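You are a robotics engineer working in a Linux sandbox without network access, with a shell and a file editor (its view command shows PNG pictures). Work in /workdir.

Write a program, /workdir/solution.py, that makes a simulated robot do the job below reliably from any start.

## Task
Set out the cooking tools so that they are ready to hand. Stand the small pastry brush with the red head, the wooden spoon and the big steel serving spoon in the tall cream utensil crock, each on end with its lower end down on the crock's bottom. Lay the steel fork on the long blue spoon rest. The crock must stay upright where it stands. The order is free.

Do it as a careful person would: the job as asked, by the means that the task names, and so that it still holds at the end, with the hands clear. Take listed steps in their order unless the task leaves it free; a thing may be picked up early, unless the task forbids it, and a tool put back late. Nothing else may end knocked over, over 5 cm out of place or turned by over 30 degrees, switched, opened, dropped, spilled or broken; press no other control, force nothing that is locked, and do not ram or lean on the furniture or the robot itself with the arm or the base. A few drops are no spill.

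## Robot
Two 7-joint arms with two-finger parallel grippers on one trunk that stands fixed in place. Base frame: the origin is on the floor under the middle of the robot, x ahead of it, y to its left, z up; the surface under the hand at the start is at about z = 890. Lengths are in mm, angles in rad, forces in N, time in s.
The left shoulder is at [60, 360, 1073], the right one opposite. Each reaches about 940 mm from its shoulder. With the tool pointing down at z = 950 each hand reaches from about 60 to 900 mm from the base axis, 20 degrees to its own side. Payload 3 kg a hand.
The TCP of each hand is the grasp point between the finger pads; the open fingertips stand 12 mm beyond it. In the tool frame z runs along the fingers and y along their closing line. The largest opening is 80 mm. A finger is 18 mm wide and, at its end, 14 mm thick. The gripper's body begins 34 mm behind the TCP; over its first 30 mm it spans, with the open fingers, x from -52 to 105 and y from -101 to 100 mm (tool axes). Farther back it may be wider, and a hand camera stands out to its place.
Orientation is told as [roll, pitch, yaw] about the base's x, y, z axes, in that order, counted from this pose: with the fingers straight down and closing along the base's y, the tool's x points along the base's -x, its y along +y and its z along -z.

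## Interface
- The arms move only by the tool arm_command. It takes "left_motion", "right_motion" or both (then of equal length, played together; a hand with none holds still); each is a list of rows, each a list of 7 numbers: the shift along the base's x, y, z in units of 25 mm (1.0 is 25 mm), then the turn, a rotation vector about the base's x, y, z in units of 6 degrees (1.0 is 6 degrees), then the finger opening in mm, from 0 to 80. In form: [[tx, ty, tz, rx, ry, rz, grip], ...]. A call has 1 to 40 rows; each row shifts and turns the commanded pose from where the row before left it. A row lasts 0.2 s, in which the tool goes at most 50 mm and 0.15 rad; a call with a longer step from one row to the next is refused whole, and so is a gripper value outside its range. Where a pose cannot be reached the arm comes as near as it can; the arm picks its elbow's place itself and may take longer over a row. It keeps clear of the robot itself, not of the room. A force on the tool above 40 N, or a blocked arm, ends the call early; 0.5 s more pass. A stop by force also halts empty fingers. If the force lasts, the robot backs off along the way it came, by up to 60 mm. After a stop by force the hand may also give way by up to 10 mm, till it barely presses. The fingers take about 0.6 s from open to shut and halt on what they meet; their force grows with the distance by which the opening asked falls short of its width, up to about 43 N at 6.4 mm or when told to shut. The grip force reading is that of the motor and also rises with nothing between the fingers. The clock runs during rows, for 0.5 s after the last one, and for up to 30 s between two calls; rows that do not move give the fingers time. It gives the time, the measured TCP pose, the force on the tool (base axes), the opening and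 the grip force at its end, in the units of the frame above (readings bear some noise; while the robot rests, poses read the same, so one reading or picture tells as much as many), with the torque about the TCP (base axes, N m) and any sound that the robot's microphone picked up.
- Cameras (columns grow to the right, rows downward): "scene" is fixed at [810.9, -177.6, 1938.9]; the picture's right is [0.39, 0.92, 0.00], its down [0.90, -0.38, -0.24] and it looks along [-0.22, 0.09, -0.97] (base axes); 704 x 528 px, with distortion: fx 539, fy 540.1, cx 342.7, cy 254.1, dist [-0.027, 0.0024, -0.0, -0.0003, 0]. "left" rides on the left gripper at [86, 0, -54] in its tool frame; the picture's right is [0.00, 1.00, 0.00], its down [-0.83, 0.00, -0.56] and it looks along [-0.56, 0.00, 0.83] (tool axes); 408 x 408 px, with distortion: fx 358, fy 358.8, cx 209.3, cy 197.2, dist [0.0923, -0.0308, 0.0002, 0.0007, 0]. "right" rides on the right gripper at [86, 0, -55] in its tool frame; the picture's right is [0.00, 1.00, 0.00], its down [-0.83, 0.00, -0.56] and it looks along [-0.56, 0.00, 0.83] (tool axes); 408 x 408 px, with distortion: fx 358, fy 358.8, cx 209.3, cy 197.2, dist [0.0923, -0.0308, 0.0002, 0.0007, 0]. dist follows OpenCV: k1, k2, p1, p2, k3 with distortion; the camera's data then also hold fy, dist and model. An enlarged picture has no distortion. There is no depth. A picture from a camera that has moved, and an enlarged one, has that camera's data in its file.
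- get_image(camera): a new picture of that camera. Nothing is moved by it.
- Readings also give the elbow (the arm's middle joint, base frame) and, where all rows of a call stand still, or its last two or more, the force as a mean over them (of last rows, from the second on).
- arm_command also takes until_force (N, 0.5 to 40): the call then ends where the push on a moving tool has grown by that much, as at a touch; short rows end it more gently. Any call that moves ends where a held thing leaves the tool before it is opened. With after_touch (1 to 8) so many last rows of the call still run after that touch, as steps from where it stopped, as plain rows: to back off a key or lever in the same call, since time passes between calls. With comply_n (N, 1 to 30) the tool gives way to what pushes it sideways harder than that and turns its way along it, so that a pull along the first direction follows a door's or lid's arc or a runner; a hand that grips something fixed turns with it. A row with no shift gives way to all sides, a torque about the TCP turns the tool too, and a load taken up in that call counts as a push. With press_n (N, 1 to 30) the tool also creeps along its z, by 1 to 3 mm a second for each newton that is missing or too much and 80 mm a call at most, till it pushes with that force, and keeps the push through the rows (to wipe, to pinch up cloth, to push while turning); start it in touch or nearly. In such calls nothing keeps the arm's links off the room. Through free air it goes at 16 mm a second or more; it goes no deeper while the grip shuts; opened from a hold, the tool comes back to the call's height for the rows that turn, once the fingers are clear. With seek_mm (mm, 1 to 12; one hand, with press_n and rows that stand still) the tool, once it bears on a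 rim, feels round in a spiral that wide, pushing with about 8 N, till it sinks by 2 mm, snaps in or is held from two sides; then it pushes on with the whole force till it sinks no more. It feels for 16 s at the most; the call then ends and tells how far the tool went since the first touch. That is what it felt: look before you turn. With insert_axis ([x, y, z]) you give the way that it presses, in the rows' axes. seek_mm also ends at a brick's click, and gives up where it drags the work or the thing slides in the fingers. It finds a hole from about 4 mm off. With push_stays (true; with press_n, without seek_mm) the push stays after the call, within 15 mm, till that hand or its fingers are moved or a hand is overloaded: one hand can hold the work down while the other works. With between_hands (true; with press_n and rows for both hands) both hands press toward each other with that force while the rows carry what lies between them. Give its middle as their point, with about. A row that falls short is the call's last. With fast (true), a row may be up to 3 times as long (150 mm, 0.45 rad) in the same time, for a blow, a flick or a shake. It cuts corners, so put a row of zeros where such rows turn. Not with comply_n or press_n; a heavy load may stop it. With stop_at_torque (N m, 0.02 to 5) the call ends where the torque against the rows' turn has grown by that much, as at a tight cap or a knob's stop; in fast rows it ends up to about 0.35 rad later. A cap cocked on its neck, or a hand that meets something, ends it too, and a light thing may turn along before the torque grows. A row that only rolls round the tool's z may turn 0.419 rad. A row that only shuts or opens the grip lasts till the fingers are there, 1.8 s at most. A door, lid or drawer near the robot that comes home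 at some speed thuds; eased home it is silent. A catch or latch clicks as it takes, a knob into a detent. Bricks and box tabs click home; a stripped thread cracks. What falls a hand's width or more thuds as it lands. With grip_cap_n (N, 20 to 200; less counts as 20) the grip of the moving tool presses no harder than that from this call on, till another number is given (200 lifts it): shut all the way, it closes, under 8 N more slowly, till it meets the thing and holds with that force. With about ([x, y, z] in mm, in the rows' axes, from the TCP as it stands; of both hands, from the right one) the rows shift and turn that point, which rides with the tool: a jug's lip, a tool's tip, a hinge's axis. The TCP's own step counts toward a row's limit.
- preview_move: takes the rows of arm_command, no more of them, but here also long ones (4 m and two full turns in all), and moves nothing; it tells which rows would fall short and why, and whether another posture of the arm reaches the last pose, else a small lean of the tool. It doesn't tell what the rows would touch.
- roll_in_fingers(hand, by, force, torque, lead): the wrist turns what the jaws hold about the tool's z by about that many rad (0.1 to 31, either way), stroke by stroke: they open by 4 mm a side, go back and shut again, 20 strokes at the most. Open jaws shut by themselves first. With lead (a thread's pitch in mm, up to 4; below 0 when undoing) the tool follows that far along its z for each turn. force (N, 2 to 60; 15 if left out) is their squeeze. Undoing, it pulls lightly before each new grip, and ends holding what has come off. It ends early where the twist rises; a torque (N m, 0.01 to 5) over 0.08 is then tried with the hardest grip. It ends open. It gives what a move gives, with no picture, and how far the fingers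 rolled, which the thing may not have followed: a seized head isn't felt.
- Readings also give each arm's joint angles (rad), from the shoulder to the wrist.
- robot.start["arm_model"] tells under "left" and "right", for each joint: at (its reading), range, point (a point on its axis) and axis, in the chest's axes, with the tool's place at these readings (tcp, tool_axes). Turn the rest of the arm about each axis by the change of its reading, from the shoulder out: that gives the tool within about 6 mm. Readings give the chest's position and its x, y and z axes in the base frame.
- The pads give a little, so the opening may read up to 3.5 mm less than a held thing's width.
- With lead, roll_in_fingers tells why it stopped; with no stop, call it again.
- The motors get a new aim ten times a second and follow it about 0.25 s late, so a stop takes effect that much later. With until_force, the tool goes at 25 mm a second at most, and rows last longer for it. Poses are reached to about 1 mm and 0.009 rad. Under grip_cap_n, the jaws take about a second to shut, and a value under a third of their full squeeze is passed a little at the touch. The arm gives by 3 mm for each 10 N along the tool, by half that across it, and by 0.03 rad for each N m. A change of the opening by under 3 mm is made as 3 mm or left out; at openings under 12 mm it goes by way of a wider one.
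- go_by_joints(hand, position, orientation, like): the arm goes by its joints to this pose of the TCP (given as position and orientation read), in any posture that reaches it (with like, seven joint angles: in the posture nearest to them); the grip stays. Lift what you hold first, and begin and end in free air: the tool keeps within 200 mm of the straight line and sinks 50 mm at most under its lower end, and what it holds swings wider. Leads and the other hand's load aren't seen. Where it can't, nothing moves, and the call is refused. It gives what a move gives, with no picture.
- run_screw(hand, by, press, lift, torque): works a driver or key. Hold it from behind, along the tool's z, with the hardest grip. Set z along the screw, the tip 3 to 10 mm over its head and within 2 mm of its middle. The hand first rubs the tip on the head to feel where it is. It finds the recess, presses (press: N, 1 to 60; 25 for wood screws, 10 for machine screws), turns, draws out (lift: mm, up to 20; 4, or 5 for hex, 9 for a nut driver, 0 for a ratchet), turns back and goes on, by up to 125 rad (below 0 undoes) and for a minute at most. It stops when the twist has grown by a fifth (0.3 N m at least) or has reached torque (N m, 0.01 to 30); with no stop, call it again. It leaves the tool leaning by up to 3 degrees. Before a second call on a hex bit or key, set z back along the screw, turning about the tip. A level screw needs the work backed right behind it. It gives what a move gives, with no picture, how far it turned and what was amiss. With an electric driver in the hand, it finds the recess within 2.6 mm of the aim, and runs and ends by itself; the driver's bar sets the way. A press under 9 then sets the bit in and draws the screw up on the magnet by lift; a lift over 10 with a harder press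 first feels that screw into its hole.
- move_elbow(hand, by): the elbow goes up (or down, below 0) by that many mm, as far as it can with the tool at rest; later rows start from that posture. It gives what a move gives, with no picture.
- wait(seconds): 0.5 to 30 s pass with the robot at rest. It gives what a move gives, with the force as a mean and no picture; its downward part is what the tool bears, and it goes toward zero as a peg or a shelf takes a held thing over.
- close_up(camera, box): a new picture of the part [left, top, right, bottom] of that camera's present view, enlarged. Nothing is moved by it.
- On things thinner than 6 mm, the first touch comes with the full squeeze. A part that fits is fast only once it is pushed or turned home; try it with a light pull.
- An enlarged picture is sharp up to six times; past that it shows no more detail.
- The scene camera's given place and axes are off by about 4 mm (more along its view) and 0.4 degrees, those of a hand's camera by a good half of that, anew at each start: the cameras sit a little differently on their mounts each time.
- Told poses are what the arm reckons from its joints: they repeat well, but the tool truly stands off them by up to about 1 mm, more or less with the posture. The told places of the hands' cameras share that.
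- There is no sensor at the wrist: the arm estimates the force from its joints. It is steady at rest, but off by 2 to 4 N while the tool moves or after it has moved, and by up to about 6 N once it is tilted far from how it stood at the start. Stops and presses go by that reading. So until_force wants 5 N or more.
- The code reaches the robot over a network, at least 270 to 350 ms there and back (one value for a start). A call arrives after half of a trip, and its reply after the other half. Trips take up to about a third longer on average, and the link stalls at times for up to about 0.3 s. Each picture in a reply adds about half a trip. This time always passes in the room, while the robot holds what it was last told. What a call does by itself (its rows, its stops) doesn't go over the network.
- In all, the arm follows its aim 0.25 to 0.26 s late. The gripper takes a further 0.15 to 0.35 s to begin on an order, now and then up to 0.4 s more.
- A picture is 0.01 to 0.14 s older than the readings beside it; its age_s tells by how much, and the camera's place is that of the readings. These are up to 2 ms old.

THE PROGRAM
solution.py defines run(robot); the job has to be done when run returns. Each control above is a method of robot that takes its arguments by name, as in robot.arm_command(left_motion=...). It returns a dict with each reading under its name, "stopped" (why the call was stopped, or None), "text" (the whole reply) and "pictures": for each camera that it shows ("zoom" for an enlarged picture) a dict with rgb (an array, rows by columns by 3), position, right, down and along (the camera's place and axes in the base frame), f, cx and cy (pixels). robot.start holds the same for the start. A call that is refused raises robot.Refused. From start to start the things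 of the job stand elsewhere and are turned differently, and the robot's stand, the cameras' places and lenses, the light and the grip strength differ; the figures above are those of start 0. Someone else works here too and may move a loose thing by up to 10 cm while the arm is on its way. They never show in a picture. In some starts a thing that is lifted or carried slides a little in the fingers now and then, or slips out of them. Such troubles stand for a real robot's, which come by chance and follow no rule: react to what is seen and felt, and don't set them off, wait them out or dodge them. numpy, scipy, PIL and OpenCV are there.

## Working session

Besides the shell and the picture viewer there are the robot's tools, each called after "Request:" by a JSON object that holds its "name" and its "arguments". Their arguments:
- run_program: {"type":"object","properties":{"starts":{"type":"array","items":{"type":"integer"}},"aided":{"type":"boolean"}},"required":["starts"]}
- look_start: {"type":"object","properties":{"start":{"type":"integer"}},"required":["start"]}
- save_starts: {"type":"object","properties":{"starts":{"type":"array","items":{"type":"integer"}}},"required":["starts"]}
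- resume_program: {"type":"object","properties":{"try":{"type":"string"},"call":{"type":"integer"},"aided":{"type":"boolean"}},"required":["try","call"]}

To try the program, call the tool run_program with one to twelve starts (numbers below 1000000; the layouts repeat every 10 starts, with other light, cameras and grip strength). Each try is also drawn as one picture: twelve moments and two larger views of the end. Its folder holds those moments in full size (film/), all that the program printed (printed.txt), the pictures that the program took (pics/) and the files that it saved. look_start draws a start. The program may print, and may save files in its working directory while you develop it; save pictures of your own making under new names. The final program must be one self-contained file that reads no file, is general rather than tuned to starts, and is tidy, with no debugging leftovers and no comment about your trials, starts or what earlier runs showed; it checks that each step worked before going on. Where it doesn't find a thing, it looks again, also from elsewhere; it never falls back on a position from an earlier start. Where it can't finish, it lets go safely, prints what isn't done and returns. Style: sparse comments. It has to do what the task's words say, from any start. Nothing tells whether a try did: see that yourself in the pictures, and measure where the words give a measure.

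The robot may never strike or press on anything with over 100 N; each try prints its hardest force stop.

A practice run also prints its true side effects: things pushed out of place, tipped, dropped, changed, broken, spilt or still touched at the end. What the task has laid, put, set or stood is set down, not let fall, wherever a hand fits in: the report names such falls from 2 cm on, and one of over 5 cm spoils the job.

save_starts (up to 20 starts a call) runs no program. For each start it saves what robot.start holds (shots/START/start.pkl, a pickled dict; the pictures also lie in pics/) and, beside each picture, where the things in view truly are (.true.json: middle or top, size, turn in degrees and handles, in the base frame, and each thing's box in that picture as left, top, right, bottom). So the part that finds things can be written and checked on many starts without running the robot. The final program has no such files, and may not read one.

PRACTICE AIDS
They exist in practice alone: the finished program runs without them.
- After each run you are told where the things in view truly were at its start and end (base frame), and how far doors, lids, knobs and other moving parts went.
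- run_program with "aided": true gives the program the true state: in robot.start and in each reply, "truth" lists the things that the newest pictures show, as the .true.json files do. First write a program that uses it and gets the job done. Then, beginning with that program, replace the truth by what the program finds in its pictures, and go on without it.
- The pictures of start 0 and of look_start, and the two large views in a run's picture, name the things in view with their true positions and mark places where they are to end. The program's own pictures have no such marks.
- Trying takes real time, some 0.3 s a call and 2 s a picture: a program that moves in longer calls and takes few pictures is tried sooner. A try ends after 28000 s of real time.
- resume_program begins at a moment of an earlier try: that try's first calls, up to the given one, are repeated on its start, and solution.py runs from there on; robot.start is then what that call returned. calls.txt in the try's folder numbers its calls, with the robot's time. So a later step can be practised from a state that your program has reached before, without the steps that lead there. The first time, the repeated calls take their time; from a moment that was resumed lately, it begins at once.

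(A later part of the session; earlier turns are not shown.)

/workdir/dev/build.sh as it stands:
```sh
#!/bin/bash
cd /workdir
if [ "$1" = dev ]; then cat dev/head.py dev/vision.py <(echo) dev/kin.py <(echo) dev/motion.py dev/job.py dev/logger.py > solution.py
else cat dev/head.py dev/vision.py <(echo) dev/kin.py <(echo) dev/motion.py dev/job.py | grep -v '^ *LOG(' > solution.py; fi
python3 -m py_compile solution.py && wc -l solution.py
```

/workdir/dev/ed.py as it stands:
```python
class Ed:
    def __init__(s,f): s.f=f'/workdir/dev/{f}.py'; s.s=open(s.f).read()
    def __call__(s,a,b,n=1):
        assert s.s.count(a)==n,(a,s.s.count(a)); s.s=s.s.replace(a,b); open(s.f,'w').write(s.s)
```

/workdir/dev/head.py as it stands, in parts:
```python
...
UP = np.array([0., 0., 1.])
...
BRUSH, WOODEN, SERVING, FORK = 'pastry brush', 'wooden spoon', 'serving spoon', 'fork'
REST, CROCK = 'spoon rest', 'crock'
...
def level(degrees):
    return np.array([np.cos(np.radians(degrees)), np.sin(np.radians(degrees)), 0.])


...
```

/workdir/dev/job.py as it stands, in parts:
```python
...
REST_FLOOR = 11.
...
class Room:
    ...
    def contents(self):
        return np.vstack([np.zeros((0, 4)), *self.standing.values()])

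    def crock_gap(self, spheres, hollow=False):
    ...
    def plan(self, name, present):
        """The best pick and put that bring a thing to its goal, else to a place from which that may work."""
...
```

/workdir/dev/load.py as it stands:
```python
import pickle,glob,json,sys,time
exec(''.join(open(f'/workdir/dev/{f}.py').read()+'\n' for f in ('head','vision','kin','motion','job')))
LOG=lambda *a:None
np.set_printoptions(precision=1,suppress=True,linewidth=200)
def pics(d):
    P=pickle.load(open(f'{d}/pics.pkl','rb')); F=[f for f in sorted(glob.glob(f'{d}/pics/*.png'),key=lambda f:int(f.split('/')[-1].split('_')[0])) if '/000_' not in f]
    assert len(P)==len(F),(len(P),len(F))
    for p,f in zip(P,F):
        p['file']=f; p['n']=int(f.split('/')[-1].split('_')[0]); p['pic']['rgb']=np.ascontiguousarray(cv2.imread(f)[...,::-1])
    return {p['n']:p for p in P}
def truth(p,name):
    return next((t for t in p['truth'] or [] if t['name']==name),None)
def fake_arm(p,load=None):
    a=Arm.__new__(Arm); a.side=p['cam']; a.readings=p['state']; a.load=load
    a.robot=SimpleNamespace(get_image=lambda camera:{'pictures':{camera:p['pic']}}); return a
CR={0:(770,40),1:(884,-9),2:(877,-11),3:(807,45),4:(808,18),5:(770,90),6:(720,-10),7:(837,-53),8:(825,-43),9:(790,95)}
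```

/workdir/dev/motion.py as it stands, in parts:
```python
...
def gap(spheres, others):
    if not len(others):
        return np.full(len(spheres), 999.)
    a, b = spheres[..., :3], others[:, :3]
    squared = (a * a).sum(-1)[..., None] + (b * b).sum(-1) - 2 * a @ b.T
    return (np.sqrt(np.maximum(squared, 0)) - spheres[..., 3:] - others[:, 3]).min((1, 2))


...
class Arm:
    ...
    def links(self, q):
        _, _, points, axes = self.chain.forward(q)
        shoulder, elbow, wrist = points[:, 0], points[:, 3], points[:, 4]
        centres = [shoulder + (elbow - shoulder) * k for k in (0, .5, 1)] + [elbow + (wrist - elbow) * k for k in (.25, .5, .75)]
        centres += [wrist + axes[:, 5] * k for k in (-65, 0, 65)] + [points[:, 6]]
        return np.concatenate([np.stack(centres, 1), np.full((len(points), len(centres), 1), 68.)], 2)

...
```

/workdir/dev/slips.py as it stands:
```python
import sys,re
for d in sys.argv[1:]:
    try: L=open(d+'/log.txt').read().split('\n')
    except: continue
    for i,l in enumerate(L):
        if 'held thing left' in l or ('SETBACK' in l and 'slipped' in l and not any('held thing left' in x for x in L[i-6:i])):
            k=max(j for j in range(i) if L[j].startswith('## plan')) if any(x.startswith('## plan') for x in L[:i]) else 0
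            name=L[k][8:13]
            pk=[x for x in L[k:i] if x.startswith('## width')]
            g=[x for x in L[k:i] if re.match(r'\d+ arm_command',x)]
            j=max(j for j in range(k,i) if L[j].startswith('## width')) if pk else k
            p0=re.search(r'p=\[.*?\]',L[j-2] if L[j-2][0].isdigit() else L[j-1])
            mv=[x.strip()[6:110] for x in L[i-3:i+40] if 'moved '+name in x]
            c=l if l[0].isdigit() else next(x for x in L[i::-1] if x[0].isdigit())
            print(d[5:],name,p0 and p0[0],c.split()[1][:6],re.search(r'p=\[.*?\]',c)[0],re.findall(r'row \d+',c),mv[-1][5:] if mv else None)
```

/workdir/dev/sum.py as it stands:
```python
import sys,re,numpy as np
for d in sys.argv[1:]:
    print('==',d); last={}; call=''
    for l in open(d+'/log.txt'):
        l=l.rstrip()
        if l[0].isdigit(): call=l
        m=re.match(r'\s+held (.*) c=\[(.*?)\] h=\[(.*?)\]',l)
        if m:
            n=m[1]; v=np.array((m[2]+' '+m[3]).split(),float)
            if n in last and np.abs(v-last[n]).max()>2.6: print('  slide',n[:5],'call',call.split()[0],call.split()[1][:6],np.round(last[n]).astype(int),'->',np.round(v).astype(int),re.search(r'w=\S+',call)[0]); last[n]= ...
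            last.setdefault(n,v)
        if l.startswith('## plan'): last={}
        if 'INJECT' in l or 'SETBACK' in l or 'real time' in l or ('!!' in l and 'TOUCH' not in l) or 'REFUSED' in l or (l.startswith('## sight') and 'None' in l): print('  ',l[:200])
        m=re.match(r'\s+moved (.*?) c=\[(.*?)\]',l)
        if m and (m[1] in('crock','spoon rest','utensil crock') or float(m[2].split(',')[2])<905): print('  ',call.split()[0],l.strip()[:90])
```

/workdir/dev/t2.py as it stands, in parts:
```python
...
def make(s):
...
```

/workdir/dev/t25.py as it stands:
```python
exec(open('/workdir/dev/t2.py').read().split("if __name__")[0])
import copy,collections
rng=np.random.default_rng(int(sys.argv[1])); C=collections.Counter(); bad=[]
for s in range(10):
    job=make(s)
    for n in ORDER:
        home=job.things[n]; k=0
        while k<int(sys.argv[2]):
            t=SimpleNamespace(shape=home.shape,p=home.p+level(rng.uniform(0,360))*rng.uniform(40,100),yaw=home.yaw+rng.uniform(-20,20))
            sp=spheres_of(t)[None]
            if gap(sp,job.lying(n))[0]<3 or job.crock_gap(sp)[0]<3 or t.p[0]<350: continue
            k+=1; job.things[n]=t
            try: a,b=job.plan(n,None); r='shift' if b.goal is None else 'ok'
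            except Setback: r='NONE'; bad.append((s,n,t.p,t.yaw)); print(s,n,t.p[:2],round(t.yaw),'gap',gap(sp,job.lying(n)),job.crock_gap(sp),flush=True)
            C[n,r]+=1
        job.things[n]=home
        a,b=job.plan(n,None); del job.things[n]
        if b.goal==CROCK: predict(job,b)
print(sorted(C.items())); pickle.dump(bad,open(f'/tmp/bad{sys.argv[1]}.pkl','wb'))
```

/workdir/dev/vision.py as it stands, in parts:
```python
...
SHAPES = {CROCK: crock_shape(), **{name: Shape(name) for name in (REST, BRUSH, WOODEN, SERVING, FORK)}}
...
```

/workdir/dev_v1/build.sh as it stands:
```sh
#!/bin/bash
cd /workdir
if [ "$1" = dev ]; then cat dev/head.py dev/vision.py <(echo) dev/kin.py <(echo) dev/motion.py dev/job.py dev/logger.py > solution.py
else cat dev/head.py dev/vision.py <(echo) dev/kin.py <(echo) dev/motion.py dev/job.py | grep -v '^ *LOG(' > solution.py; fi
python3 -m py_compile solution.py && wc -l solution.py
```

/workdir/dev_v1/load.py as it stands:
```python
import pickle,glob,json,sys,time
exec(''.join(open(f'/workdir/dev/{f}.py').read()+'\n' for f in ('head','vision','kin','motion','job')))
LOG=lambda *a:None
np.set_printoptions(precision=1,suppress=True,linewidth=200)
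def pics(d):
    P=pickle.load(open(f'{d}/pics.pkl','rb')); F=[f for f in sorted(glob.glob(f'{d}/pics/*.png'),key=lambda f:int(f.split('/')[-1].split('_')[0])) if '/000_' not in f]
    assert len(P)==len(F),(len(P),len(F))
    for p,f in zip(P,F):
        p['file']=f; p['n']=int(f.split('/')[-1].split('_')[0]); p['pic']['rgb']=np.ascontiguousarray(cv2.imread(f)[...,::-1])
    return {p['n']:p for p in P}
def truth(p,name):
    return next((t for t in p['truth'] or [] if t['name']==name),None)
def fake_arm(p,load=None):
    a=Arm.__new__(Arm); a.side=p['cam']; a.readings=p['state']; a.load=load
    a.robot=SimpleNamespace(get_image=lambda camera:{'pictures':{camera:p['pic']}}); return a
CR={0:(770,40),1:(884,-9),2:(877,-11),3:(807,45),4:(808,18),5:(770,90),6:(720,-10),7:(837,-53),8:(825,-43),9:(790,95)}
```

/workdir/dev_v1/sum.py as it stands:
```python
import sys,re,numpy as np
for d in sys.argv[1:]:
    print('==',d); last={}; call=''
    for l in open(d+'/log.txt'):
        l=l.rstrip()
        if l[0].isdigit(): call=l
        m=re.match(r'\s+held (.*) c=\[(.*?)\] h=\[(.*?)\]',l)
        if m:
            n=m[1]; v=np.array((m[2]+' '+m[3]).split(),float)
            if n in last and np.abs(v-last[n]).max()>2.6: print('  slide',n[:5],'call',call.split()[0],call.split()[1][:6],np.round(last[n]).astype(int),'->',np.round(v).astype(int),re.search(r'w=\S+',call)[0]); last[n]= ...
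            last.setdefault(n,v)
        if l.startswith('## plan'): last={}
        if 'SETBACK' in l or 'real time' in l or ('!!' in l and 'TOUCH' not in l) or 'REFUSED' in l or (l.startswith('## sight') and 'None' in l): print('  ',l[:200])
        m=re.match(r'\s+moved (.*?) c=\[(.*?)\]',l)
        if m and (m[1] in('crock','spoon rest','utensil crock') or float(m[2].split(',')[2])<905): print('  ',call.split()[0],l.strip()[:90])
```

```bash
cd /workdir && cat > dev/t28.py <<'E'
exec(open('/workdir/dev/t2.py').read().split("if __name__")[0])
def T(n,x,y,yaw): return SimpleNamespace(shape=SHAPES[n],p=np.array([x,y,890.]),yaw=yaw)
for c,r,t in (((800,-64.6),(724,-177,159),(452,-112,93)),((699,-77),(864,-72,-116),(603.7,-216.8,7)),((719,-28),(816.5,-105,33),(438,-166,61)),((694,107),(887,-51.6,-82),(515,-161,-140)),((859.6,25.8),(797,-92,165),(600,-118,-35))):
  o=f'{c} {r}'
  for s in range(10):
    job=make(s); job.things={CROCK:T(CROCK,*c,0),FORK:T(FORK,*t),REST:T(REST,*r)}; job.homes={FORK:job.things[FORK]}
    a,b=job.plan(FORK,None); o+=f' | {a.arm.side[0]}{a.grasp.key[1:]} {b.cost:.1f}' if b.goal else ' | -'
    if s==2: break
  print(o)
print([make(s).arms[0].shoulder for s in range(10)])
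E
python3 dev/t28.py; python3 - <<'E'
exec(open('/workdir/dev/ed.py').read())
j=Ed('job')
j("(88, 0, .5), (88, 196, .6)]}","(88, 0, .5), (88, 196, .6), (70, 196, 2)]}")
j("""((0, 0), (15, .1), (28, .3), (-12, .6)) if""","""((0, 0), (15, .1), (28, .3), (-12, .6), (42, 2)) if""")
j("""        for reverse, skew, roll in product((0, 180), (0, -7, 7), (0, -10, 10, -20, 20)):
""","""        for reverse, skew, roll, along in product((0, 180), (0, -7, 7), (0, -10, 10, -20, 20), (0, -16, 16)):
""")
j("""rest.p + UP * (REST_FLOOR + 13) - R @ UP * 10, R)""","""rest.p + along * level(rest.yaw) + UP * (REST_FLOOR + 13) - R @ UP * 10, R)""")
j("""abs(roll + 20 * grasp.shape.sin) / 14 + max(0, 18 - room) / 12""","""abs(along) / 6 + abs(roll + 20 * grasp.shape.sin) / 14 + max(0, 18 - room) / 12""")
j("""            good &= ok & (self.crock_gap(arm.links(q)) > 10) & (gap(arm.links(q), self.contents()) > 10)
""","""            untwisted = (np.abs(q[:, [0, 2, 4]]) < [1.7, 1.4, 2.2]).all(1)
            good &= ok & untwisted & (self.crock_gap(arm.links(q)) > 10) & (gap(arm.links(q), self.contents()) > 10)
""")
E
python3 dev/t28.py | head -5;  python3 dev/t27.py | head -4 | cut -c1-200;  python3 dev/t2.py | cut -c1-230
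```

```text
(800, -64.6) (724, -177, 159) | l(88, 196, 28) 5.8 | l(88, 196, 28) 5.8 | l(88, 196, 28) 5.8
(699, -77) (864, -72, -116) | - | - | -
(719, -28) (816.5, -105, 33) | - | - | -
(694, 107) (887, -51.6, -82) | - | - | -
(859.6, 25.8) (797, -92, 165) | - | - | -
[array([  60. ,  360.1, 1073.1]), array([  60.1,  360. , 1073.1]), array([  60. ,  360.1, 1073.2]), array([  60. ,  359.9, 1072.9]), array([  60.1,  360.1, 1073.2]), array([  60.1,  359.9, 1073.2]), array([  60.1,  359.9, 1072.9]), array([  60. ,  359.9, 1073.2]), array([  60.1,  360.1, 1072.9]), array([  60.1,  360. , 1073. ])]
(800, -64.6) (724, -177, 159) | r(103, 0, 28) 4.3 | r(103, 0, 28) 4.3 | r(103, 0, 28) 4.3
(699, -77) (864, -72, -116) | - | - | -
(719, -28) (816.5, -105, 33) | - | - | -
(694, 107) (887, -51.6, -82) | - | - | -
(859.6, 25.8) (797, -92, 165) | r(103, 0, 28) 4.4 | r(103, 0, 28) 4.4 | r(103, 0, 28) 4.4
0 (494.5, 416, 153) left (165, 0, -12) None cost 2.5 1.8 views 24 q=[ 0.9 -0.4 -1.   2.4 -0.5  1.2 -3.4] -> [-0.1 -0.2 -0.   2.6  0.2  0.6 -0.7]
0 (467.4, 313, 147) left (172, 0, 20) crock cost 2.3 2.0 views 18 q=[ 0.8 -0.8 -0.9  2.9 -0.7  0.6 -3.2] -> [ 0.5  0.2 -0.   1.7 -1.   0.5  1.2]
0 (550.8, 365.5, 159) left (165, np.float64(269.0), 0) None cost 0.0 2.3 views 19 q=[-0.  -0.2 -0.   2.4  0.   0.9 -0.4] -> [-0.2 -0.   0.2  2.3  0.   0.9 -3.5]
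0 (419.5, 441.8, 175) left (165, 0, 0) None cost 1.8 1.6 views 24 q=[ 0.2 -0.6 -0.4  2.8 -0.3  0.9 -3.2] -> [-0.2 -0.4  0.   2.6  0.   0.9 -0.3]
0 | fork r (103, 196, 0) 0.2 0.5 | past l (186, 0, 30) 0.0 0.6 az0 s0 l22 | wood r (183, 0, 30) 0.0 1.0 az0 s24 l16 | serv l (172, 0, 30) 0.0 2.3 az0 s-24 l11 3.3s
1 | fork l (103, 0, 15) 0.1 0.0 | past l (186, 0, 20) 1.7 2.2 az-15 s0 l16 | wood l (183, 0, 20) 0.4 2.1 az-15 s24 l16 | serv l (172, 0, 20) 0.4 3.9 az-15 s-24 l6 3.6s
2 | fork r (103, 196, 15) 0.3 0.0 | past l (186, 0, 20) 0.4 2.0 az-15 s0 l16 | wood l (183, 0, 20) 0.4 1.9 az-15 s24 l16 | serv r (172, 0, 20) 0.4 2.8 az0 s-24 l6 3.4s
3 | fork r (103, 196, 0) 0.2 0.0 | past l (18, 208, 30) 6.0 0.4 az0 s0 l22 | wood l (183, 0, 30) 0.3 1.2 az-15 s24 l16 | serv l (172, 0, 30) 0.0 3.3 az0 s-32 l11 2.8s
4 | fork r (103, 0, 0) 0.0 0.1 | past r (186, 0, 30) 0.1 0.8 az0 s0 l22 | wood l (183, 0, 30) 0.1 1.0 az0 s24 l16 | serv l (172, 0, 30) 1.3 2.3 az0 s-24 l11 3.4s
5 | fork r (103, 196, 28) 0.5 1.5 | past r (186, 0, 30) 0.1 1.0 az15 s0 l22 | wood l (183, 0, 20) 0.4 1.0 az0 s24 l16 | serv l (172, 0, 30) 0.0 3.0 az0 s-24 l11 2.6s
6 | fork r (103, 0, 0) 0.0 0.7 | past l (18, 208, 30) 6.0 0.5 az0 s0 l22 | wood l (183, 0, 20) 0.4 1.4 az-15 s24 l16 | serv l (172, 0, 30) 0.0 3.4 az0 s-32 l11 3.0s
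7 | fork r (103, 0, 15) 0.1 0.0 | past r (186, 0, 30) 0.0 0.5 az0 s0 l22 | wood r (183, 0, 30) 0.0 0.9 az0 s24 l16 | serv l (172, 0, 20) 1.1 3.8 az0 s-24 l6 3.0s
8 | fork r (103, 0, 0) 0.0 0.1 | past l (186, 0, 30) 0.0 1.5 az-15 s0 l16 | wood r (183, 0, 30) 0.0 1.1 az0 s24 l16 | serv l (172, 0, 20) 0.4 2.8 az-15 s-24 l11 3.2s
9 | fork r (103, 196, 28) 0.5 3.3 | past l (18, 208, 30) 6.0 0.4 az0 s0 l22 | wood r (183, 0, 20) 0.4 2.4 az15 s32 l16 | serv l (172, 0, 30) 0.0 3.2 az0 s-32 l11 3.2s
```

```bash
cd /workdir && dev/build.sh dev
```

```text
1267 solution.py
```

Request:
{"name": "run_program", "arguments": {"starts": [60,61,62,63,64,65,66,67,68,69], "aided": true}}

```text
start 60: the program ran to its end; ended at 257 s after 132 calls; force stops 0; side effects: none; picture: runs/013_start60/film.png
truly, at the start (base frame, mm): pastry brush middle [568.0, 36.0, 896.0], turned -179.0 degrees; crock top [770.0, 40.0, 900.0], turned -90.0 degrees; wooden spoon middle [624.0, -176.0, 898.0], turned 93.0 degrees; serving spoon middle [499.0, 346.0, 901.0], turned 90.0 degrees; fork middle [465.0, -124.0, 901.0], turned -140.0 degrees; spoon rest middle [821.0, -148.0, 904.0], turned -123.0 degrees; courgette slice middle [775.0, 275.0, 902.0], turned -90.0 degrees; courgette slice middle [782.0, 263.0, 906.0], turned -90.0 degrees; courgette slice middle [789.0, 250.0, 906.0], turned -90.0 degrees; courgette slice middle [795.0, 237.0, 906.0], turned -90.0 degrees; utensil crock middle [770.0, 40.0, 970.0], turned -90.0 degrees; courgette slice middle [776.0, 344.0, 906.0], turned -90.0 degrees; courgette slice middle [772.0, 358.0, 905.0], turned -90.0 degrees; plastic board middle [800.0, 290.0, 895.0], turned -88.0 degrees; courgette slice middle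 [768.0, 371.0, 905.0], turned -90.0 degrees; courgette slice middle [765.0, 385.0, 902.0], turned -90.0 degrees
truly, at the end (base frame, mm): pastry brush middle [780.0, 39.0, 990.0], turned 1.0 degrees; wooden spoon middle [796.0, 66.0, 1022.0], turned -1.0 degrees; serving spoon middle [789.0, 12.0, 1013.0], turned -14.0 degrees; fork middle [817.0, -150.0, 911.0], turned -123.0 degrees; spoon rest middle [821.0, -148.0, 904.0], turned -123.0 degrees
truly, parts that move: kitchen scale tare button slides from 0 (shut) to 2 (open) mm: -0 at the start, -0 to -0 on the way, -0 at the end

start 61: the program ran to its end; ended at 261 s after 128 calls; force stops 0; side effects: none; picture: runs/013_start61/film.png
truly, at the start (base frame, mm): pastry brush middle [420.0, 253.0, 896.0], turned 102.0 degrees; crock top [884.0, -9.0, 900.0], turned -116.0 degrees; wooden spoon middle [487.0, 25.0, 898.0], turned -179.0 degrees; serving spoon middle [576.0, 225.0, 901.0], turned -82.0 degrees; fork middle [474.0, -183.0, 901.0], turned -135.0 degrees; spoon rest middle [677.0, -114.0, 904.0], turned -142.0 degrees; courgette slice middle [769.0, 371.0, 905.0], turned -90.0 degrees; courgette slice middle [772.0, 357.0, 905.0], turned -90.0 degrees; courgette slice middle [776.0, 344.0, 906.0], turned -90.0 degrees; courgette slice middle [765.0, 385.0, 902.0], turned -90.0 degrees; courgette slice middle [775.0, 275.0, 902.0], turned -90.0 degrees; courgette slice middle [782.0, 262.0, 906.0], turned -90.0 degrees; courgette slice middle [789.0, 250.0, 906.0], turned -90.0 degrees; utensil crock middle [884.0, -9.0, 970.0], turned -116.0 degrees; courgette slice middle [795.0, 237.0, 906.0], turned -90.0 degrees; plastic board middle [800.0, 290.0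, 895.0], turned -88.0 degrees
truly, at the end (base frame, mm): pastry brush middle [890.0, -11.0, 989.0], turned -14.0 degrees; wooden spoon middle [915.0, 8.0, 1021.0], turned -13.0 degrees; serving spoon middle [899.0, -44.0, 1018.0], turned -22.0 degrees; fork middle [673.0, -114.0, 911.0], turned -142.0 degrees; spoon rest middle [677.0, -114.0, 904.0], turned -142.0 degrees
truly, parts that move: kitchen scale tare button slides from 0 (shut) to 2 (open) mm: -0 at the start, -0 to -0 on the way, -0 at the end

start 62: the program ran to its end; ended at 244 s after 123 calls; force stops 0; side effects: none; picture: runs/013_start62/film.png
truly, at the start (base frame, mm): pastry brush middle [572.0, 224.0, 896.0], turned -97.0 degrees; wooden spoon middle [550.0, -50.0, 898.0], turned 0.0 degrees; serving spoon middle [436.0, 125.0, 901.0], turned 89.0 degrees; fork middle [429.0, -209.0, 901.0], turned -120.0 degrees; spoon rest middle [664.0, -200.0, 904.0], turned -88.0 degrees; courgette slice middle [775.0, 275.0, 902.0], turned -90.0 degrees; courgette slice middle [782.0, 263.0, 906.0], turned -90.0 degrees; courgette slice middle [789.0, 250.0, 906.0], turned -90.0 degrees; courgette slice middle [795.0, 237.0, 906.0], turned -90.0 degrees; courgette slice middle [776.0, 344.0, 906.0], turned -90.0 degrees; courgette slice middle [772.0, 358.0, 905.0], turned -90.0 degrees; courgette slice middle [768.0, 371.0, 905.0], turned -90.0 degrees; courgette slice middle [765.0, 385.0, 902.0], turned -90.0 degrees; plastic board middle [800.0, 290.0, 895.0], turned -88.0 degrees; courgette slice middle [841.0, 307.0, 906.0], turned -89.0 degrees
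truly, at the end (base frame, mm): pastry brush middle [885.0, -10.0, 989.0], turned -13.0 degrees; wooden spoon middle [910.0, 12.0, 1024.0], turned -15.0 degrees; serving spoon middle [892.0, -33.0, 1021.0], turned 0.0 degrees; fork middle [674.0, -205.0, 911.0], turned -80.0 degrees; spoon rest middle [668.0, -200.0, 904.0], turned -88.0 degrees
truly, parts that move: kitchen scale tare button slides from 0 (shut) to 2 (open) mm: -0 at the start, -0 to -0 on the way, -0 at the end

start 63: the program ran to its end; ended at 363 s after 170 calls; force stops 0; side effects: none; picture: runs/013_start63/film.png
truly, at the start (base frame, mm): pastry brush middle [572.0, 33.0, 896.0], turned -7.0 degrees; crock top [807.0, 45.0, 900.0], turned -81.0 degrees; wooden spoon middle [550.0, -50.0, 898.0], turned 0.0 degrees; serving spoon middle [521.0, 291.0, 901.0], turned 46.0 degrees; fork middle [604.0, -224.0, 901.0], turned 161.0 degrees; spoon rest middle [777.0, -146.0, 904.0], turned -81.0 degrees; courgette slice middle [782.0, 262.0, 906.0], turned -90.0 degrees; courgette slice middle [775.0, 275.0, 902.0], turned -90.0 degrees; courgette slice middle [789.0, 250.0, 906.0], turned -90.0 degrees; courgette slice middle [795.0, 237.0, 906.0], turned -90.0 degrees; courgette slice middle [776.0, 344.0, 906.0], turned -90.0 degrees; courgette slice middle [772.0, 357.0, 905.0], turned -90.0 degrees; courgette slice middle [769.0, 371.0, 905.0], turned -90.0 degrees; plastic board middle [800.0, 290.0, 895.0], turned -88.0 degrees; courgette slice middle [765.0, 385.0, 902.0], turned -90.0 degrees; utensil crock middle [807.0, 45.0, 970.0], turned -81.0 degrees
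truly, at the end (base frame, mm): pastry brush middle [835.0, 44.0, 997.0], turned -179.0 degrees; wooden spoon middle [834.0, 65.0, 1021.0], turned -2.0 degrees; serving spoon middle [830.0, 23.0, 1009.0], turned -23.0 degrees; fork middle [774.0, -148.0, 911.0], turned -80.0 degrees; spoon rest middle [777.0, -146.0, 904.0], turned -81.0 degrees
truly, parts that move: kitchen scale tare button slides from 0 (shut) to 2 (open) mm: -0 at the start, -0 to -0 on the way, -0 at the end
fork - it slipped out of the fingers
fork - it has been moved
pastry brush - it slipped out of the fingers

start 64: the program ran to its end; ended at 261 s after 123 calls; force stops 0; side effects: none; picture: runs/013_start64/film.png
truly, at the start (base frame, mm): pastry brush middle [414.0, 158.0, 896.0], turned -139.0 degrees; crock top [808.0, 18.0, 900.0], turned 30.0 degrees; wooden spoon middle [567.0, -42.0, 898.0], turned 178.0 degrees; serving spoon middle [384.0, 393.0, 901.0], turned 109.0 degrees; fork middle [510.0, -184.0, 901.0], turned 177.0 degrees; spoon rest middle [758.0, -165.0, 904.0], turned -159.0 degrees; courgette slice middle [725.0, 325.0, 902.0], turned -90.0 degrees; courgette slice middle [732.0, 312.0, 906.0], turned -90.0 degrees; courgette slice middle [739.0, 300.0, 906.0], turned -90.0 degrees; courgette slice middle [726.0, 394.0, 906.0], turned -90.0 degrees; courgette slice middle [722.0, 407.0, 905.0], turned -90.0 degrees; courgette slice middle [746.0, 287.0, 906.0], turned -90.0 degrees; courgette slice middle [719.0, 421.0, 905.0], turned -90.0 degrees; courgette slice middle [715.0, 435.0, 902.0], turned -90.0 degrees; plastic board middle [750.0, 340.0, 895.0], turned -88.0 degrees; courgette slice middle [791.0, 357.0, 906.0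], turned -89.0 degrees
truly, at the end (base frame, mm): pastry brush middle [815.0, 16.0, 989.0], turned 0.0 degrees; crock top [808.0, 18.0, 900.0], turned 30.0 degrees; wooden spoon middle [835.0, 44.0, 1023.0], turned -2.0 degrees; serving spoon middle [830.0, -13.0, 1018.0], turned -9.0 degrees; fork middle [757.0, -164.0, 911.0], turned -160.0 degrees; spoon rest middle [758.0, -165.0, 904.0], turned -159.0 degrees
truly, parts that move: kitchen scale tare button slides from 0 (shut) to 2 (open) mm: -0 at the start, -0 to -0 on the way, -0 at the end

start 65: the program ran to its end; ended at 265 s after 135 calls; force stops 0; side effects: none; picture: runs/013_start65/film.png
truly, at the start (base frame, mm): pastry brush middle [477.0, 249.0, 896.0], turned -164.0 degrees; wooden spoon middle [550.0, 0.0, 898.0], turned 0.0 degrees; serving spoon middle [546.0, 437.0, 901.0], turned 122.0 degrees; fork middle [435.0, -134.0, 901.0], turned -115.0 degrees; spoon rest middle [850.0, -71.0, 904.0], turned -4.0 degrees; utensil crock middle [770.0, 90.0, 970.0], turned -90.0 degrees; courgette slice middle [775.0, 325.0, 902.0], turned -90.0 degrees; courgette slice middle [782.0, 312.0, 906.0], turned -90.0 degrees; courgette slice middle [789.0, 300.0, 906.0], turned -90.0 degrees; courgette slice middle [796.0, 287.0, 906.0], turned -90.0 degrees; courgette slice middle [776.0, 394.0, 906.0], turned -90.0 degrees; courgette slice middle [772.0, 407.0, 905.0], turned -90.0 degrees; courgette slice middle [769.0, 421.0, 905.0], turned -90.0 degrees; plastic board middle [800.0, 340.0, 895.0], turned -88.0 degrees; courgette slice middle [765.0, 435.0, 902.0], turned -90.0 degrees; courgette slice middle [841.0, 357.0, 906.0], turned -89.0 degrees
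truly, at the end (base frame, mm): pastry brush middle [785.0, 89.0, 992.0], turned 23.0 degrees; wooden spoon middle [784.0, 109.0, 1025.0], turned 13.0 degrees; serving spoon middle [797.0, 69.0, 1010.0], turned -8.0 degrees; fork middle [852.0, -71.0, 911.0], turned -2.0 degrees; spoon rest middle [850.0, -71.0, 904.0], turned -4.0 degrees
truly, parts that move: kitchen scale tare button slides from 0 (shut) to 2 (open) mm: -0 at the start, -0 to -0 on the way, -0 at the end; crockery cupboard door turns from 0 (shut) to 100 (open) degrees: 0 at the start, 0 to 0 on the way, 0 at the end; top drawer unit drawer slides from 0 (shut) to 475 (open) mm: 0 at the start, 0 to 0 on the way, 0 at the end

start 66: the program ran to its end; ended at 280 s after 137 calls; force stops 0; side effects: none; picture: runs/013_start66/film.png
truly, at the start (base frame, mm): pastry brush middle [501.0, 78.0, 896.0], turned 18.0 degrees; crock top [720.0, -10.0, 900.0], turned -90.0 degrees; wooden spoon middle [500.0, -100.0, 898.0], turned 0.0 degrees; serving spoon middle [493.0, 248.0, 901.0], turned -25.0 degrees; fork middle [524.0, -259.0, 901.0], turned 164.0 degrees; spoon rest middle [800.0, -170.0, 904.0], turned -159.0 degrees; courgette slice middle [725.0, 225.0, 902.0], turned -90.0 degrees; courgette slice middle [732.0, 212.0, 906.0], turned -90.0 degrees; courgette slice middle [726.0, 294.0, 906.0], turned -90.0 degrees; courgette slice middle [739.0, 200.0, 906.0], turned -90.0 degrees; courgette slice middle [722.0, 307.0, 905.0], turned -90.0 degrees; courgette slice middle [719.0, 321.0, 905.0], turned -90.0 degrees; courgette slice middle [745.0, 187.0, 906.0], turned -90.0 degrees; courgette slice middle [715.0, 335.0, 902.0], turned -90.0 degrees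; plastic board middle [750.0, 240.0, 895.0], turned -88.0 degrees; courgette slice middle [791.0, 257.0, 906.0], turned -89.0 degrees
truly, at the end (base frame, mm): pastry brush middle [739.0, -7.0, 994.0], turned -179.0 degrees; wooden spoon middle [745.0, 15.0, 1023.0], turned 1.0 degrees; serving spoon middle [745.0, -27.0, 1009.0], turned -16.0 degrees; fork middle [802.0, -167.0, 911.0], turned -160.0 degrees; spoon rest middle [800.0, -170.0, 904.0], turned -159.0 degrees
truly, parts that move: kitchen scale tare button slides from 0 (shut) to 2 (open) mm: -0 at the start, -0 to -0 on the way, -0 at the end
fork - it has been moved

start 67: the program ran to its end; ended at 247 s after 124 calls; force stops 0; side effects: none; picture: runs/013_start67/film.png
truly, at the start (base frame, mm): pastry brush middle [383.0, 73.0, 896.0], turned 108.0 degrees; wooden spoon middle [569.0, -82.0, 898.0], turned 90.0 degrees; serving spoon middle [390.0, 355.0, 901.0], turned 69.0 degrees; fork middle [426.0, -194.0, 901.0], turned 26.0 degrees; spoon rest middle [769.0, -203.0, 904.0], turned -173.0 degrees; courgette slice middle [732.0, 263.0, 906.0], turned -90.0 degrees; courgette slice middle [739.0, 250.0, 906.0], turned -90.0 degrees; courgette slice middle [725.0, 275.0, 902.0], turned -90.0 degrees; courgette slice middle [745.0, 237.0, 906.0], turned -90.0 degrees; courgette slice middle [726.0, 344.0, 906.0], turned -90.0 degrees; plastic board middle [750.0, 290.0, 895.0], turned -88.0 degrees; courgette slice middle [722.0, 358.0, 905.0], turned -90.0 degrees; courgette slice middle [718.0, 371.0, 905.0], turned -90.0 degrees; courgette slice middle [715.0, 385.0, 902.0], turned -90.0 degrees; courgette slice middle [791.0, 307.0, 906.0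], turned -89.0 degrees; courgette slice middle [792.0, 321.0, 906.0], turned -90.0 degrees
truly, at the end (base frame, mm): pastry brush middle [852.0, -51.0, 993.0], turned 0.0 degrees; wooden spoon middle [861.0, -26.0, 1022.0], turned 3.0 degrees; serving spoon middle [857.0, -80.0, 1010.0], turned -26.0 degrees; fork middle [769.0, -200.0, 911.0], turned -174.0 degrees; spoon rest middle [769.0, -203.0, 904.0], turned -173.0 degrees; courgette slice middle [672.0, 621.0, 932.0], turned 167.0 degrees
truly, parts that move: kitchen scale tare button slides from 0 (shut) to 2 (open) mm: -0 at the start, -0 to -0 on the way, -0 at the end

start 68: the program ran to its end; ended at 300 s after 139 calls; force stops 0; side effects: none; picture: runs/013_start68/film.png
truly, at the start (base frame, mm): pastry brush middle [501.0, 84.0, 896.0], turned -103.0 degrees; wooden spoon middle [550.0, -100.0, 898.0], turned 0.0 degrees; serving spoon middle [501.0, 282.0, 901.0], turned 16.0 degrees; fork middle [501.0, -274.0, 901.0], turned 20.0 degrees; spoon rest middle [813.0, -244.0, 904.0], turned 87.0 degrees; courgette slice middle [776.0, 294.0, 906.0], turned -90.0 degrees; courgette slice middle [772.0, 308.0, 905.0], turned -90.0 degrees; courgette slice middle [775.0, 225.0, 902.0], turned -90.0 degrees; courgette slice middle [768.0, 321.0, 905.0], turned -90.0 degrees; courgette slice middle [782.0, 213.0, 906.0], turned -90.0 degrees; courgette slice middle [765.0, 335.0, 902.0], turned -90.0 degrees; courgette slice middle [789.0, 200.0, 906.0], turned -90.0 degrees; courgette slice middle [795.0, 187.0, 906.0], turned -90.0 degrees; plastic board middle [800.0, 240.0, 895.0], turned -88.0 degrees; courgette slice middle [841.0, 257.0, 906.0],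 turned -89.0 degrees; courgette slice middle [842.0, 271.0, 906.0], turned -90.0 degrees
truly, at the end (base frame, mm): pastry brush middle [839.0, -45.0, 992.0], turned -14.0 degrees; wooden spoon middle [849.0, -27.0, 1019.0], turned 9.0 degrees; serving spoon middle [839.0, -76.0, 1015.0], turned -19.0 degrees; fork middle [804.0, -245.0, 911.0], turned 83.0 degrees; spoon rest middle [806.0, -243.0, 904.0], turned 83.0 degrees
truly, parts that move: kitchen scale tare button slides from 0 (shut) to 2 (open) mm: -0 at the start, -0 to -0 on the way, -0 at the end; crockery cupboard door turns from 0 (shut) to 100 (open) degrees: 0 at the start, 0 to 0 on the way, 0 at the end; top drawer unit drawer slides from 0 (shut) to 475 (open) mm: 0 at the start, 0 to 0 on the way, 0 at the end
fork - it slipped out of the fingers

start 69: the program ran to its end; ended at 249 s after 122 calls; force stops 0; side effects: none; picture: runs/013_start69/film.png
truly, at the start (base frame, mm): pastry brush middle [633.0, 155.0, 896.0], turned -77.0 degrees; crock top [790.0, 95.0, 900.0], turned -14.0 degrees; wooden spoon middle [610.0, -106.0, 898.0], turned -5.0 degrees; serving spoon middle [480.0, 219.0, 901.0], turned -121.0 degrees; fork middle [544.0, -185.0, 901.0], turned 172.0 degrees; spoon rest middle [877.0, -58.0, 904.0], turned -5.0 degrees; courgette slice middle [775.0, 325.0, 902.0], turned -90.0 degrees; courgette slice middle [782.0, 312.0, 906.0], turned -90.0 degrees; courgette slice middle [776.0, 394.0, 906.0], turned -90.0 degrees; courgette slice middle [772.0, 407.0, 905.0], turned -90.0 degrees; courgette slice middle [769.0, 421.0, 905.0], turned -90.0 degrees; courgette slice middle [789.0, 300.0, 906.0], turned -90.0 degrees;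 courgette slice middle [765.0, 435.0, 902.0], turned -90.0 degrees; courgette slice middle [796.0, 287.0, 906.0], turned -90.0 degrees; plastic board middle [800.0, 340.0, 895.0], turned -88.0 degrees; courgette slice middle [841.0, 357.0, 906.0], turned -89.0 degrees
truly, at the end (base frame, mm): pastry brush middle [810.0, 93.0, 994.0], turned 179.0 degrees; wooden spoon middle [813.0, 109.0, 1018.0], turned 25.0 degrees; serving spoon middle [816.0, 67.0, 1016.0], turned 5.0 degrees; fork middle [876.0, -59.0, 911.0], turned -3.0 degrees; spoon rest middle [877.0, -59.0, 904.0], turned -4.0 degrees
truly, parts that move: kitchen scale tare button slides from 0 (shut) to 2 (open) mm: -0 at the start, -0 to -0 on the way, -0 at the end
```

```bash
cd /workdir; python3 dev/sum.py runs/013_start6[238] | cut -c1-160; python3 dev/slips.py runs/013*; for s in 62 68; do grep -v '^[0-9]* close_up' runs/013_start$s/log.txt | cut -c1-150 | awk '/## plan fork/{f=1} /## plan pastry/{f=0} f' | grep -v 'get_image\|## pic' | tail -n 26 | head -n 22; echo; done; grep -h 'sight spoon rest\|near spoon rest\|on rest' runs/013_start6[28]/log.txt
```

```text
== runs/013_start62
   34 moved spoon rest c=[668.0, -200.0, 904.0] yaw=-88.0 tilt=18 z=[878.0, 931.0] h=None
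   ## real time 458.71 cpu 34.28
== runs/013_start63
   27 arm_command r t=53.0 p=[605.6, -226.6, 948.7] w=0.0 F=[-0.1, -0.5, -0.2] !! stopped in row 4 (right hand): the held thing left the tool; the commanded pos
   ## SETBACK fork it slipped out of the fingers
   37 moved fork c=[611.0, -129.0, 901.0] yaw=166.0 tilt=0 z=[890.0, 912.0] h=[[638.0, -136.0, 8
   ## SETBACK fork it has been moved
   61 moved spoon rest c=[779.0, -146.0, 904.0] yaw=-81.0 tilt=9 z=[884.0, 925.0] h=None
   79 arm_command l t=179.9 p=[481.1, 44.2, 958.5] w=0.0 F=[-0.7, 1.0, -1.2] !! stopped in row 5 (left hand): the held thing left the tool; the commanded pose i
   79 moved pastry brush c=[570.0, 33.0, 896.0] yaw=-7.0 tilt=0 z=[890.0, 901.0] h=[[531.0, 38.0
   ## SETBACK pastry brush it slipped out of the fingers
   100 go_by_joints REFUSED it found no way there; nothing moved
  slide pastr call 101 arm_co [74  0 54 40  0 36] -> [67  1 60 35  0 39] w=16.7
  slide woode call 128 go_by_ [35  0 30 82  1 59] -> [36  0 33 82  1 63] w=9.5
  slide woode call 130 arm_co [36  0 33 82  1 63] -> [36  0 37 84  0 65] w=9.2
  slide servi call 149 arm_co [28  0 30 60  0 50] -> [24  1 29 57  0 48] w=8.5
   152 go_by_joints REFUSED it found no way there; nothing moved
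   ## real time 662.44 cpu 71.71
== runs/013_start68
   26 arm_command r t=54.8 p=[506.1, -270.6, 996.3] w=0.0 F=[0.1, 0.7, -1.9] !! stopped in row 7 (right hand): the held thing left the tool; the commanded pose 
   26 moved fork c=[467.0, -267.0, 899.0] yaw=33.0 tilt=99 z=[880.0, 918.0] h=[[446.0, -285.0, 8
   ## SETBACK fork it slipped out of the fingers
   47 moved spoon rest c=[806.0, -243.0, 906.0] yaw=83.0 tilt=18 z=[875.0, 938.0] h=None
   48 moved spoon rest c=[806.0, -243.0, 904.0] yaw=83.0 tilt=18 z=[878.0, 931.0] h=None
  slide woode call 96 arm_co [34  0 30 81  0 60] -> [36  0 34 84  0 62] w=9.3
   120 go_by_joints REFUSED it found no way there; nothing moved
  slide servi call 121 arm_co [34  0 25 68  0 38] -> [28 -1 22 64  0 32] w=8.4
   ## real time 585.87 cpu 53.14
013_start63 fork  p=[606.2, -226.5, 906.3] arm_co p=[605.6, -226.6, 948.7] ['row 4'] c=[611.0, -129.0, 901.0] yaw=166.0 tilt=0 z=[890.0, 912.0] h=[[638.0, -136.0, 897.0]]
013_start63 pastr p=[481.5, 44.2, 906.4] arm_co p=[481.1, 44.2, 958.5] ['row 5'] y brush c=[570.0, 33.0, 896.0] yaw=-7.0 tilt=0 z=[890.0, 901.0] h=[[531.0, 38.0, 895.0]]
013_start68 fork  p=[506.6, -270.5, 906.0] arm_co p=[506.1, -270.6, 996.3] ['row 7'] c=[467.0, -267.0, 899.0] yaw=33.0 tilt=99 z=[880.0, 918.0] h=[[446.0, -285.0, 898.0]]
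013_start69 woode p=[656.3, -111.7, 906.5] arm_co p=[787.9, 117.3, 1130.7] ['row 26'] n spoon c=[814.0, 101.0, 1020.0] yaw=19.0 tilt=61 z=[893.0, 1147.0] h=[[786.0, 92.0, 972.0]]
      held fork c=[1.37 0.06 5.76] h=[-26.5   0.3   2.4] foot=890.0
## width 6.60 4.60
29 arm_command r t=55.6 p=[429.9, -206.2, 996.4] w=6.6 F=[-2.2, 0.0, 0.2]
      held fork c=[1.87 0.25 6.09] h=[-25.7   0.2   1.8] foot=980.0
30 go_by_joints r t=57.8 p=[670.2, -205.0, 989.7] w=6.6 F=[-1.5, -0.7, 0.9] dq=0.00
      held fork c=[ 1.08 -0.47  5.03] h=[-26.4   0.    2.3] foot=969.0
31 arm_command r t=60.1 p=[670.7, -205.2, 955.0] w=6.6 F=[-1.8, -1.0, 0.9]
      held fork c=[1.71 0.17 5.47] h=[-26.4  -0.5   1.6] foot=934.0
## near spoon rest [-6.06 -5.1   0.  ] -3.80 0.75 0
33 arm_command r t=62.2 p=[670.4, -205.2, 934.9] w=6.6 F=[-1.7, -1.1, 1.1]
      held fork c=[ 1.78 -0.13  5.39] h=[-25.7   0.3   2.6] foot=914.0
34 arm_command r t=64.6 p=[670.4, -204.8, 921.4] w=6.6 F=[0.2, 0.0, 1.9]
      held fork c=[ 1.09 -0.24  5.75] h=[-26.4   0.2   2.9] foot=902.0
      moved spoon rest c=[668.0, -200.0, 904.0] yaw=-88.0 tilt=18 z=[878.0, 931.0] h=None
## laid 1.67
35 arm_command r t=66.4 p=[670.4, -204.9, 920.2] w=14.7 F=[-0.3, -0.3, 2.0]
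      moved fork c=[674.0, -205.0, 911.0] yaw=-80.0 tilt=10 z=[898.0, 924.0] h=[[669.0, -178.0, 907.0]]
36 arm_command r t=68.4 p=[670.1, -204.9, 989.8] w=14.7 F=[-0.9, -0.8, -0.3]
37 arm_command r t=70.7 p=[670.1, -204.8, 989.7] w=80.1 F=[-0.9, -0.6, -0.3]
38 go_by_joints r t=72.8 p=[676.4, -239.3, 1105.3] w=80.1 F=[-0.5, -1.0, 2.7] dq=0.01
## sight spoon rest ([-0.7   2.91  0.  ] -87.50 0.87 False)
## sight fork ([ 4.38 -2.84  0.  ] -79.20 0.87 False)

## width 2.60 2.28
42 arm_command r t=96.2 p=[474.9, -261.1, 995.0] w=2.6 F=[-0.3, -0.3, -1.5]
      held fork c=[8.2 1.4 8.4] h=[34.6 -0.5 16.5] foot=971.0
43 go_by_joints r t=99.6 p=[810.8, -234.6, 989.0] w=2.3 F=[-0.2, -0.2, -0.9] dq=0.03
      held fork c=[7.1 1.6 8.6] h=[33.1  0.2 15.9] foot=967.0
44 arm_command r t=102.0 p=[810.2, -234.7, 954.3] w=2.3 F=[0.5, 0.2, 0.1]
      held fork c=[7.2 1.  7.9] h=[33.2 -0.4 15.2] foot=932.0
## near spoon rest [-0.02 -0.6   0.  ] 2.55 0.94 0
46 arm_command r t=104.2 p=[810.4, -234.6, 933.9] w=2.3 F=[0.3, 0.6, -0.1]
      held fork c=[7.2 1.2 8.5] h=[33.2 -0.2 15.8] foot=912.0
47 arm_command r t=106.9 p=[810.1, -234.1, 923.4] w=2.3 F=[-0.1, -0.2, 0.3] !! stopped in row 8 (right hand): TOUCH
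      held fork c=[6.8 2.  7.9] h=[33.5 -0.5 16.4] foot=903.0
      moved spoon rest c=[806.0, -243.0, 906.0] yaw=83.0 tilt=18 z=[875.0, 938.0] h=None
## laid 4.33
48 arm_command r t=108.6 p=[810.3, -234.3, 923.0] w=13.3 F=[0.1, 0.8, -0.4]
      moved fork c=[804.0, -245.0, 911.0] yaw=83.0 tilt=90 z=[892.0, 931.0] h=[[804.0, -272.0, 909.0]]
      moved spoon rest c=[806.0, -243.0, 904.0] yaw=83.0 tilt=18 z=[878.0, 931.0] h=None
49 arm_command r t=110.7 p=[809.3, -234.4, 988.7] w=13.3 F=[0.7, 0.1, -0.9]
50 arm_command r t=113.1 p=[809.7, -234.7, 988.8] w=79.8 F=[1.1, 0.4, -0.2]
51 go_by_joints r t=114.9 p=[746.4, -258.1, 1109.3] w=79.8 F=[-0.4, -0.7, -0.9] dq=0.03
## sight spoon rest ([-5.  1.  0.] 82.50 0.90 False)
## sight fork ([2.01 0.74 0.  ] 81.75 0.63 True)

## survey spoon rest ([ 665.  -189.4  890. ] -87.50 0.93)
## sight spoon rest ([ 3.6  -5.96  0.  ] -80.40 0.61 False)
## plan fork right 103 196 15 0.30 0.01 spoon rest
## near spoon rest [-6.06 -5.1   0.  ] -3.80 0.75 0
      moved spoon rest c=[668.0, -200.0, 904.0] yaw=-88.0 tilt=18 z=[878.0, 931.0] h=None
## sight spoon rest ([-0.7   2.91  0.  ] -87.50 0.87 False)
## on rest 3.03 4.26 8.30 0.87
## survey spoon rest ([ 671.  -195.4  890. ] -86.70 0.78)
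## on rest 2.77 5.19 7.80 0.88
## survey spoon rest ([ 818.3 -244.4  890. ] 85.50 0.78)
## sight spoon rest ([-1.6   1.15  0.  ] 85.30 0.70 False)
## plan fork right 103 0 0 0.00 0.12 spoon rest
## survey spoon rest ([ 812.8 -242.6  890. ] 85.50 0.78)
## plan fork right 103 0 15 0.10 1.85 spoon rest
## near spoon rest [-0.02 -0.6   0.  ] 2.55 0.94 0
      moved spoon rest c=[806.0, -243.0, 906.0] yaw=83.0 tilt=18 z=[875.0, 938.0] h=None
      moved spoon rest c=[806.0, -243.0, 904.0] yaw=83.0 tilt=18 z=[878.0, 931.0] h=None
## sight spoon rest ([-5.  1.  0.] 82.50 0.90 False)
## on rest 0.99 -1.90 -0.75 0.63
## survey spoon rest ([ 806.2 -242.   890. ] 81.30 0.67)
```

```bash
cd /workdir && grep -v '^[0-9]* close_up' runs/013_start69/log.txt | cut -c1-230 | awk '/## plan wood/{f=1} /## plan serv/{f=0} f' | grep -v 'get_image\|## pic' | sed -n 6,36p;  grep -n -B8 'held thing left' runs/010_start41/log.txt | grep -B8 'row 15' | cut -c1-200; grep -n -B1 'sight spoon rest' runs/013_start62/log.txt | head -3; python3 - <<'E'
exec(open('/workdir/dev/load.py').read())
P=pics('/workdir/runs/013_start62'); print([(n,p['call']) for n,p in P.items()][:14])
E
```

```text
76 arm_command r t=158.1 p=[656.4, -112.0, 906.3] w=33.0 F=[-0.6, -0.6, 0.5]
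77 arm_command r t=160.0 p=[656.3, -111.7, 906.5] w=9.8 F=[-0.5, -0.9, 1.5]
      held wooden spoon c=[35.9 -0.2 30.7] h=[83.6  1.  60.7] foot=889.0
## width 9.80 11.00
79 arm_command r t=162.7 p=[656.2, -111.7, 996.7] w=9.8 F=[1.4, 0.0, -1.0]
      held wooden spoon c=[36.7  0.1 31.1] h=[84.1  0.9 59.5] foot=979.0
## crock ([ 1.4 -0.5  0. ] 0.67)
81 go_by_joints r t=166.6 p=[729.5, 78.9, 1330.1] w=9.6 F=[-1.0, 1.0, 0.1] dq=0.03
      held wooden spoon c=[35.3  0.8 33.4] h=[82.8  1.5 63.2] foot=1142.0
82 go_by_joints r t=168.2 p=[787.5, 117.5, 1259.7] w=9.6 F=[-1.1, -0.2, -1.0] dq=0.03
      held wooden spoon c=[36.   0.3 33.5] h=[82.6  1.  62.8] foot=1072.0
## put [0.87 0.5  0.  ] 24 16 1.74 pivot -2.00
84 arm_command r t=174.7 p=[787.9, 117.3, 1130.7] w=0.0 F=[-1.0, 1.1, -1.3] !! stopped in row 26 (right hand): the held thing left the tool; the commanded pose is now the measured one
      moved pastry brush c=[811.0, 93.0, 994.0] yaw=177.0 tilt=63 z=[900.0, 1088.0] h=[[829.0, 92.0, 1028.0]]
      moved wooden spoon c=[814.0, 101.0, 1020.0] yaw=19.0 tilt=61 z=[893.0, 1147.0] h=[[786.0, 92.0, 972.0]]
## stood 50.93
85 arm_command r t=176.6 p=[787.9, 117.2, 1131.0] w=27.0 F=[-0.9, 1.2, -1.3]
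86 arm_command r t=178.2 p=[763.7, 103.7, 1134.6] w=27.0 F=[-0.8, 0.7, -2.0]
87 arm_command r t=180.4 p=[763.8, 103.7, 1134.8] w=80.0 F=[-0.8, 0.7, -1.9]
88 arm_command r t=182.7 p=[693.2, 62.3, 1190.1] w=80.0 F=[-1.8, 0.6, -0.9]
89 go_by_joints r t=184.9 p=[669.2, 46.2, 1215.6] w=80.0 F=[0.4, 1.6, 0.0] dq=0.01
## sight crock ([-1.   0.9  0. ] 0.00 0.65 True)
## all round wooden spoon 0.35
## standing wooden spoon 0.71 [ 821.1  105.1 1022. ]
## standing pastry brush 0.60 [818.9  93.7 997.4]
91 go_by_joints r t=189.3 p=[632.0, -423.0, 1248.7] w=80.0 F=[-0.1, 1.9, -0.4] dq=0.10
92 go_by_joints r t=191.6 p=[339.7, -649.6, 1223.2] w=80.0 F=[0.5, -0.1, -1.5] dq=0.02
93 go_by_joints l t=194.8 p=[476.6, 194.6, 1107.9] w=79.8 F=[0.2, 0.4, -1.8] dq=0.02
## sight serving spoon ([-10.8  -0.9   0. ] -120.45 0.77 False)
385-      held wooden spoon c=[40.8 -0.2 26.2] h=[94.1 -0.9 43.8] foot=1103.0
386-223 go_by_joints l t=443.6 p=[689.8, -34.6, 1252.0] w=9.2 F=[0.5, 0.3, -0.6] dq=0.02
387-      held wooden spoon c=[40.6 -0.7 26.4] h=[93.5  0.3 44.3] foot=1134.0
388-224 get_image left
389-## sight crock ([ 4.1 -3.   0. ] 0.00 0.60 True)
390-225 go_by_joints l t=446.6 p=[630.5, 2.7, 1252.3] w=9.2 F=[0.2, -0.1, -0.2] dq=0.05
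391-      held wooden spoon c=[41.5 -0.3 26.4] h=[93.8 -0.1 43.5] foot=1134.0
392-226 go_by_joints REFUSED it found no way there; nothing moved
393:227 arm_command l t=450.8 p=[880.5, 30.6, 1260.5] w=0.0 F=[-0.3, -0.3, 0.0] !! heard: thud | stopped in row 15 (left hand): the held thing left the tool; the commanded pose is now the measured one
28-19 get_image right
29:## sight spoon rest ([ 3.6  -5.96  0.  ] -80.40 0.61 False)
--
[(4, 3), (5, 4), (6, 5), (7, 6), (8, 7), (9, 8), (12, 10), (16, 13), (21, 17), (24, 19), (26, 21), (31, 24), (36, 28), (41, 32)]
```

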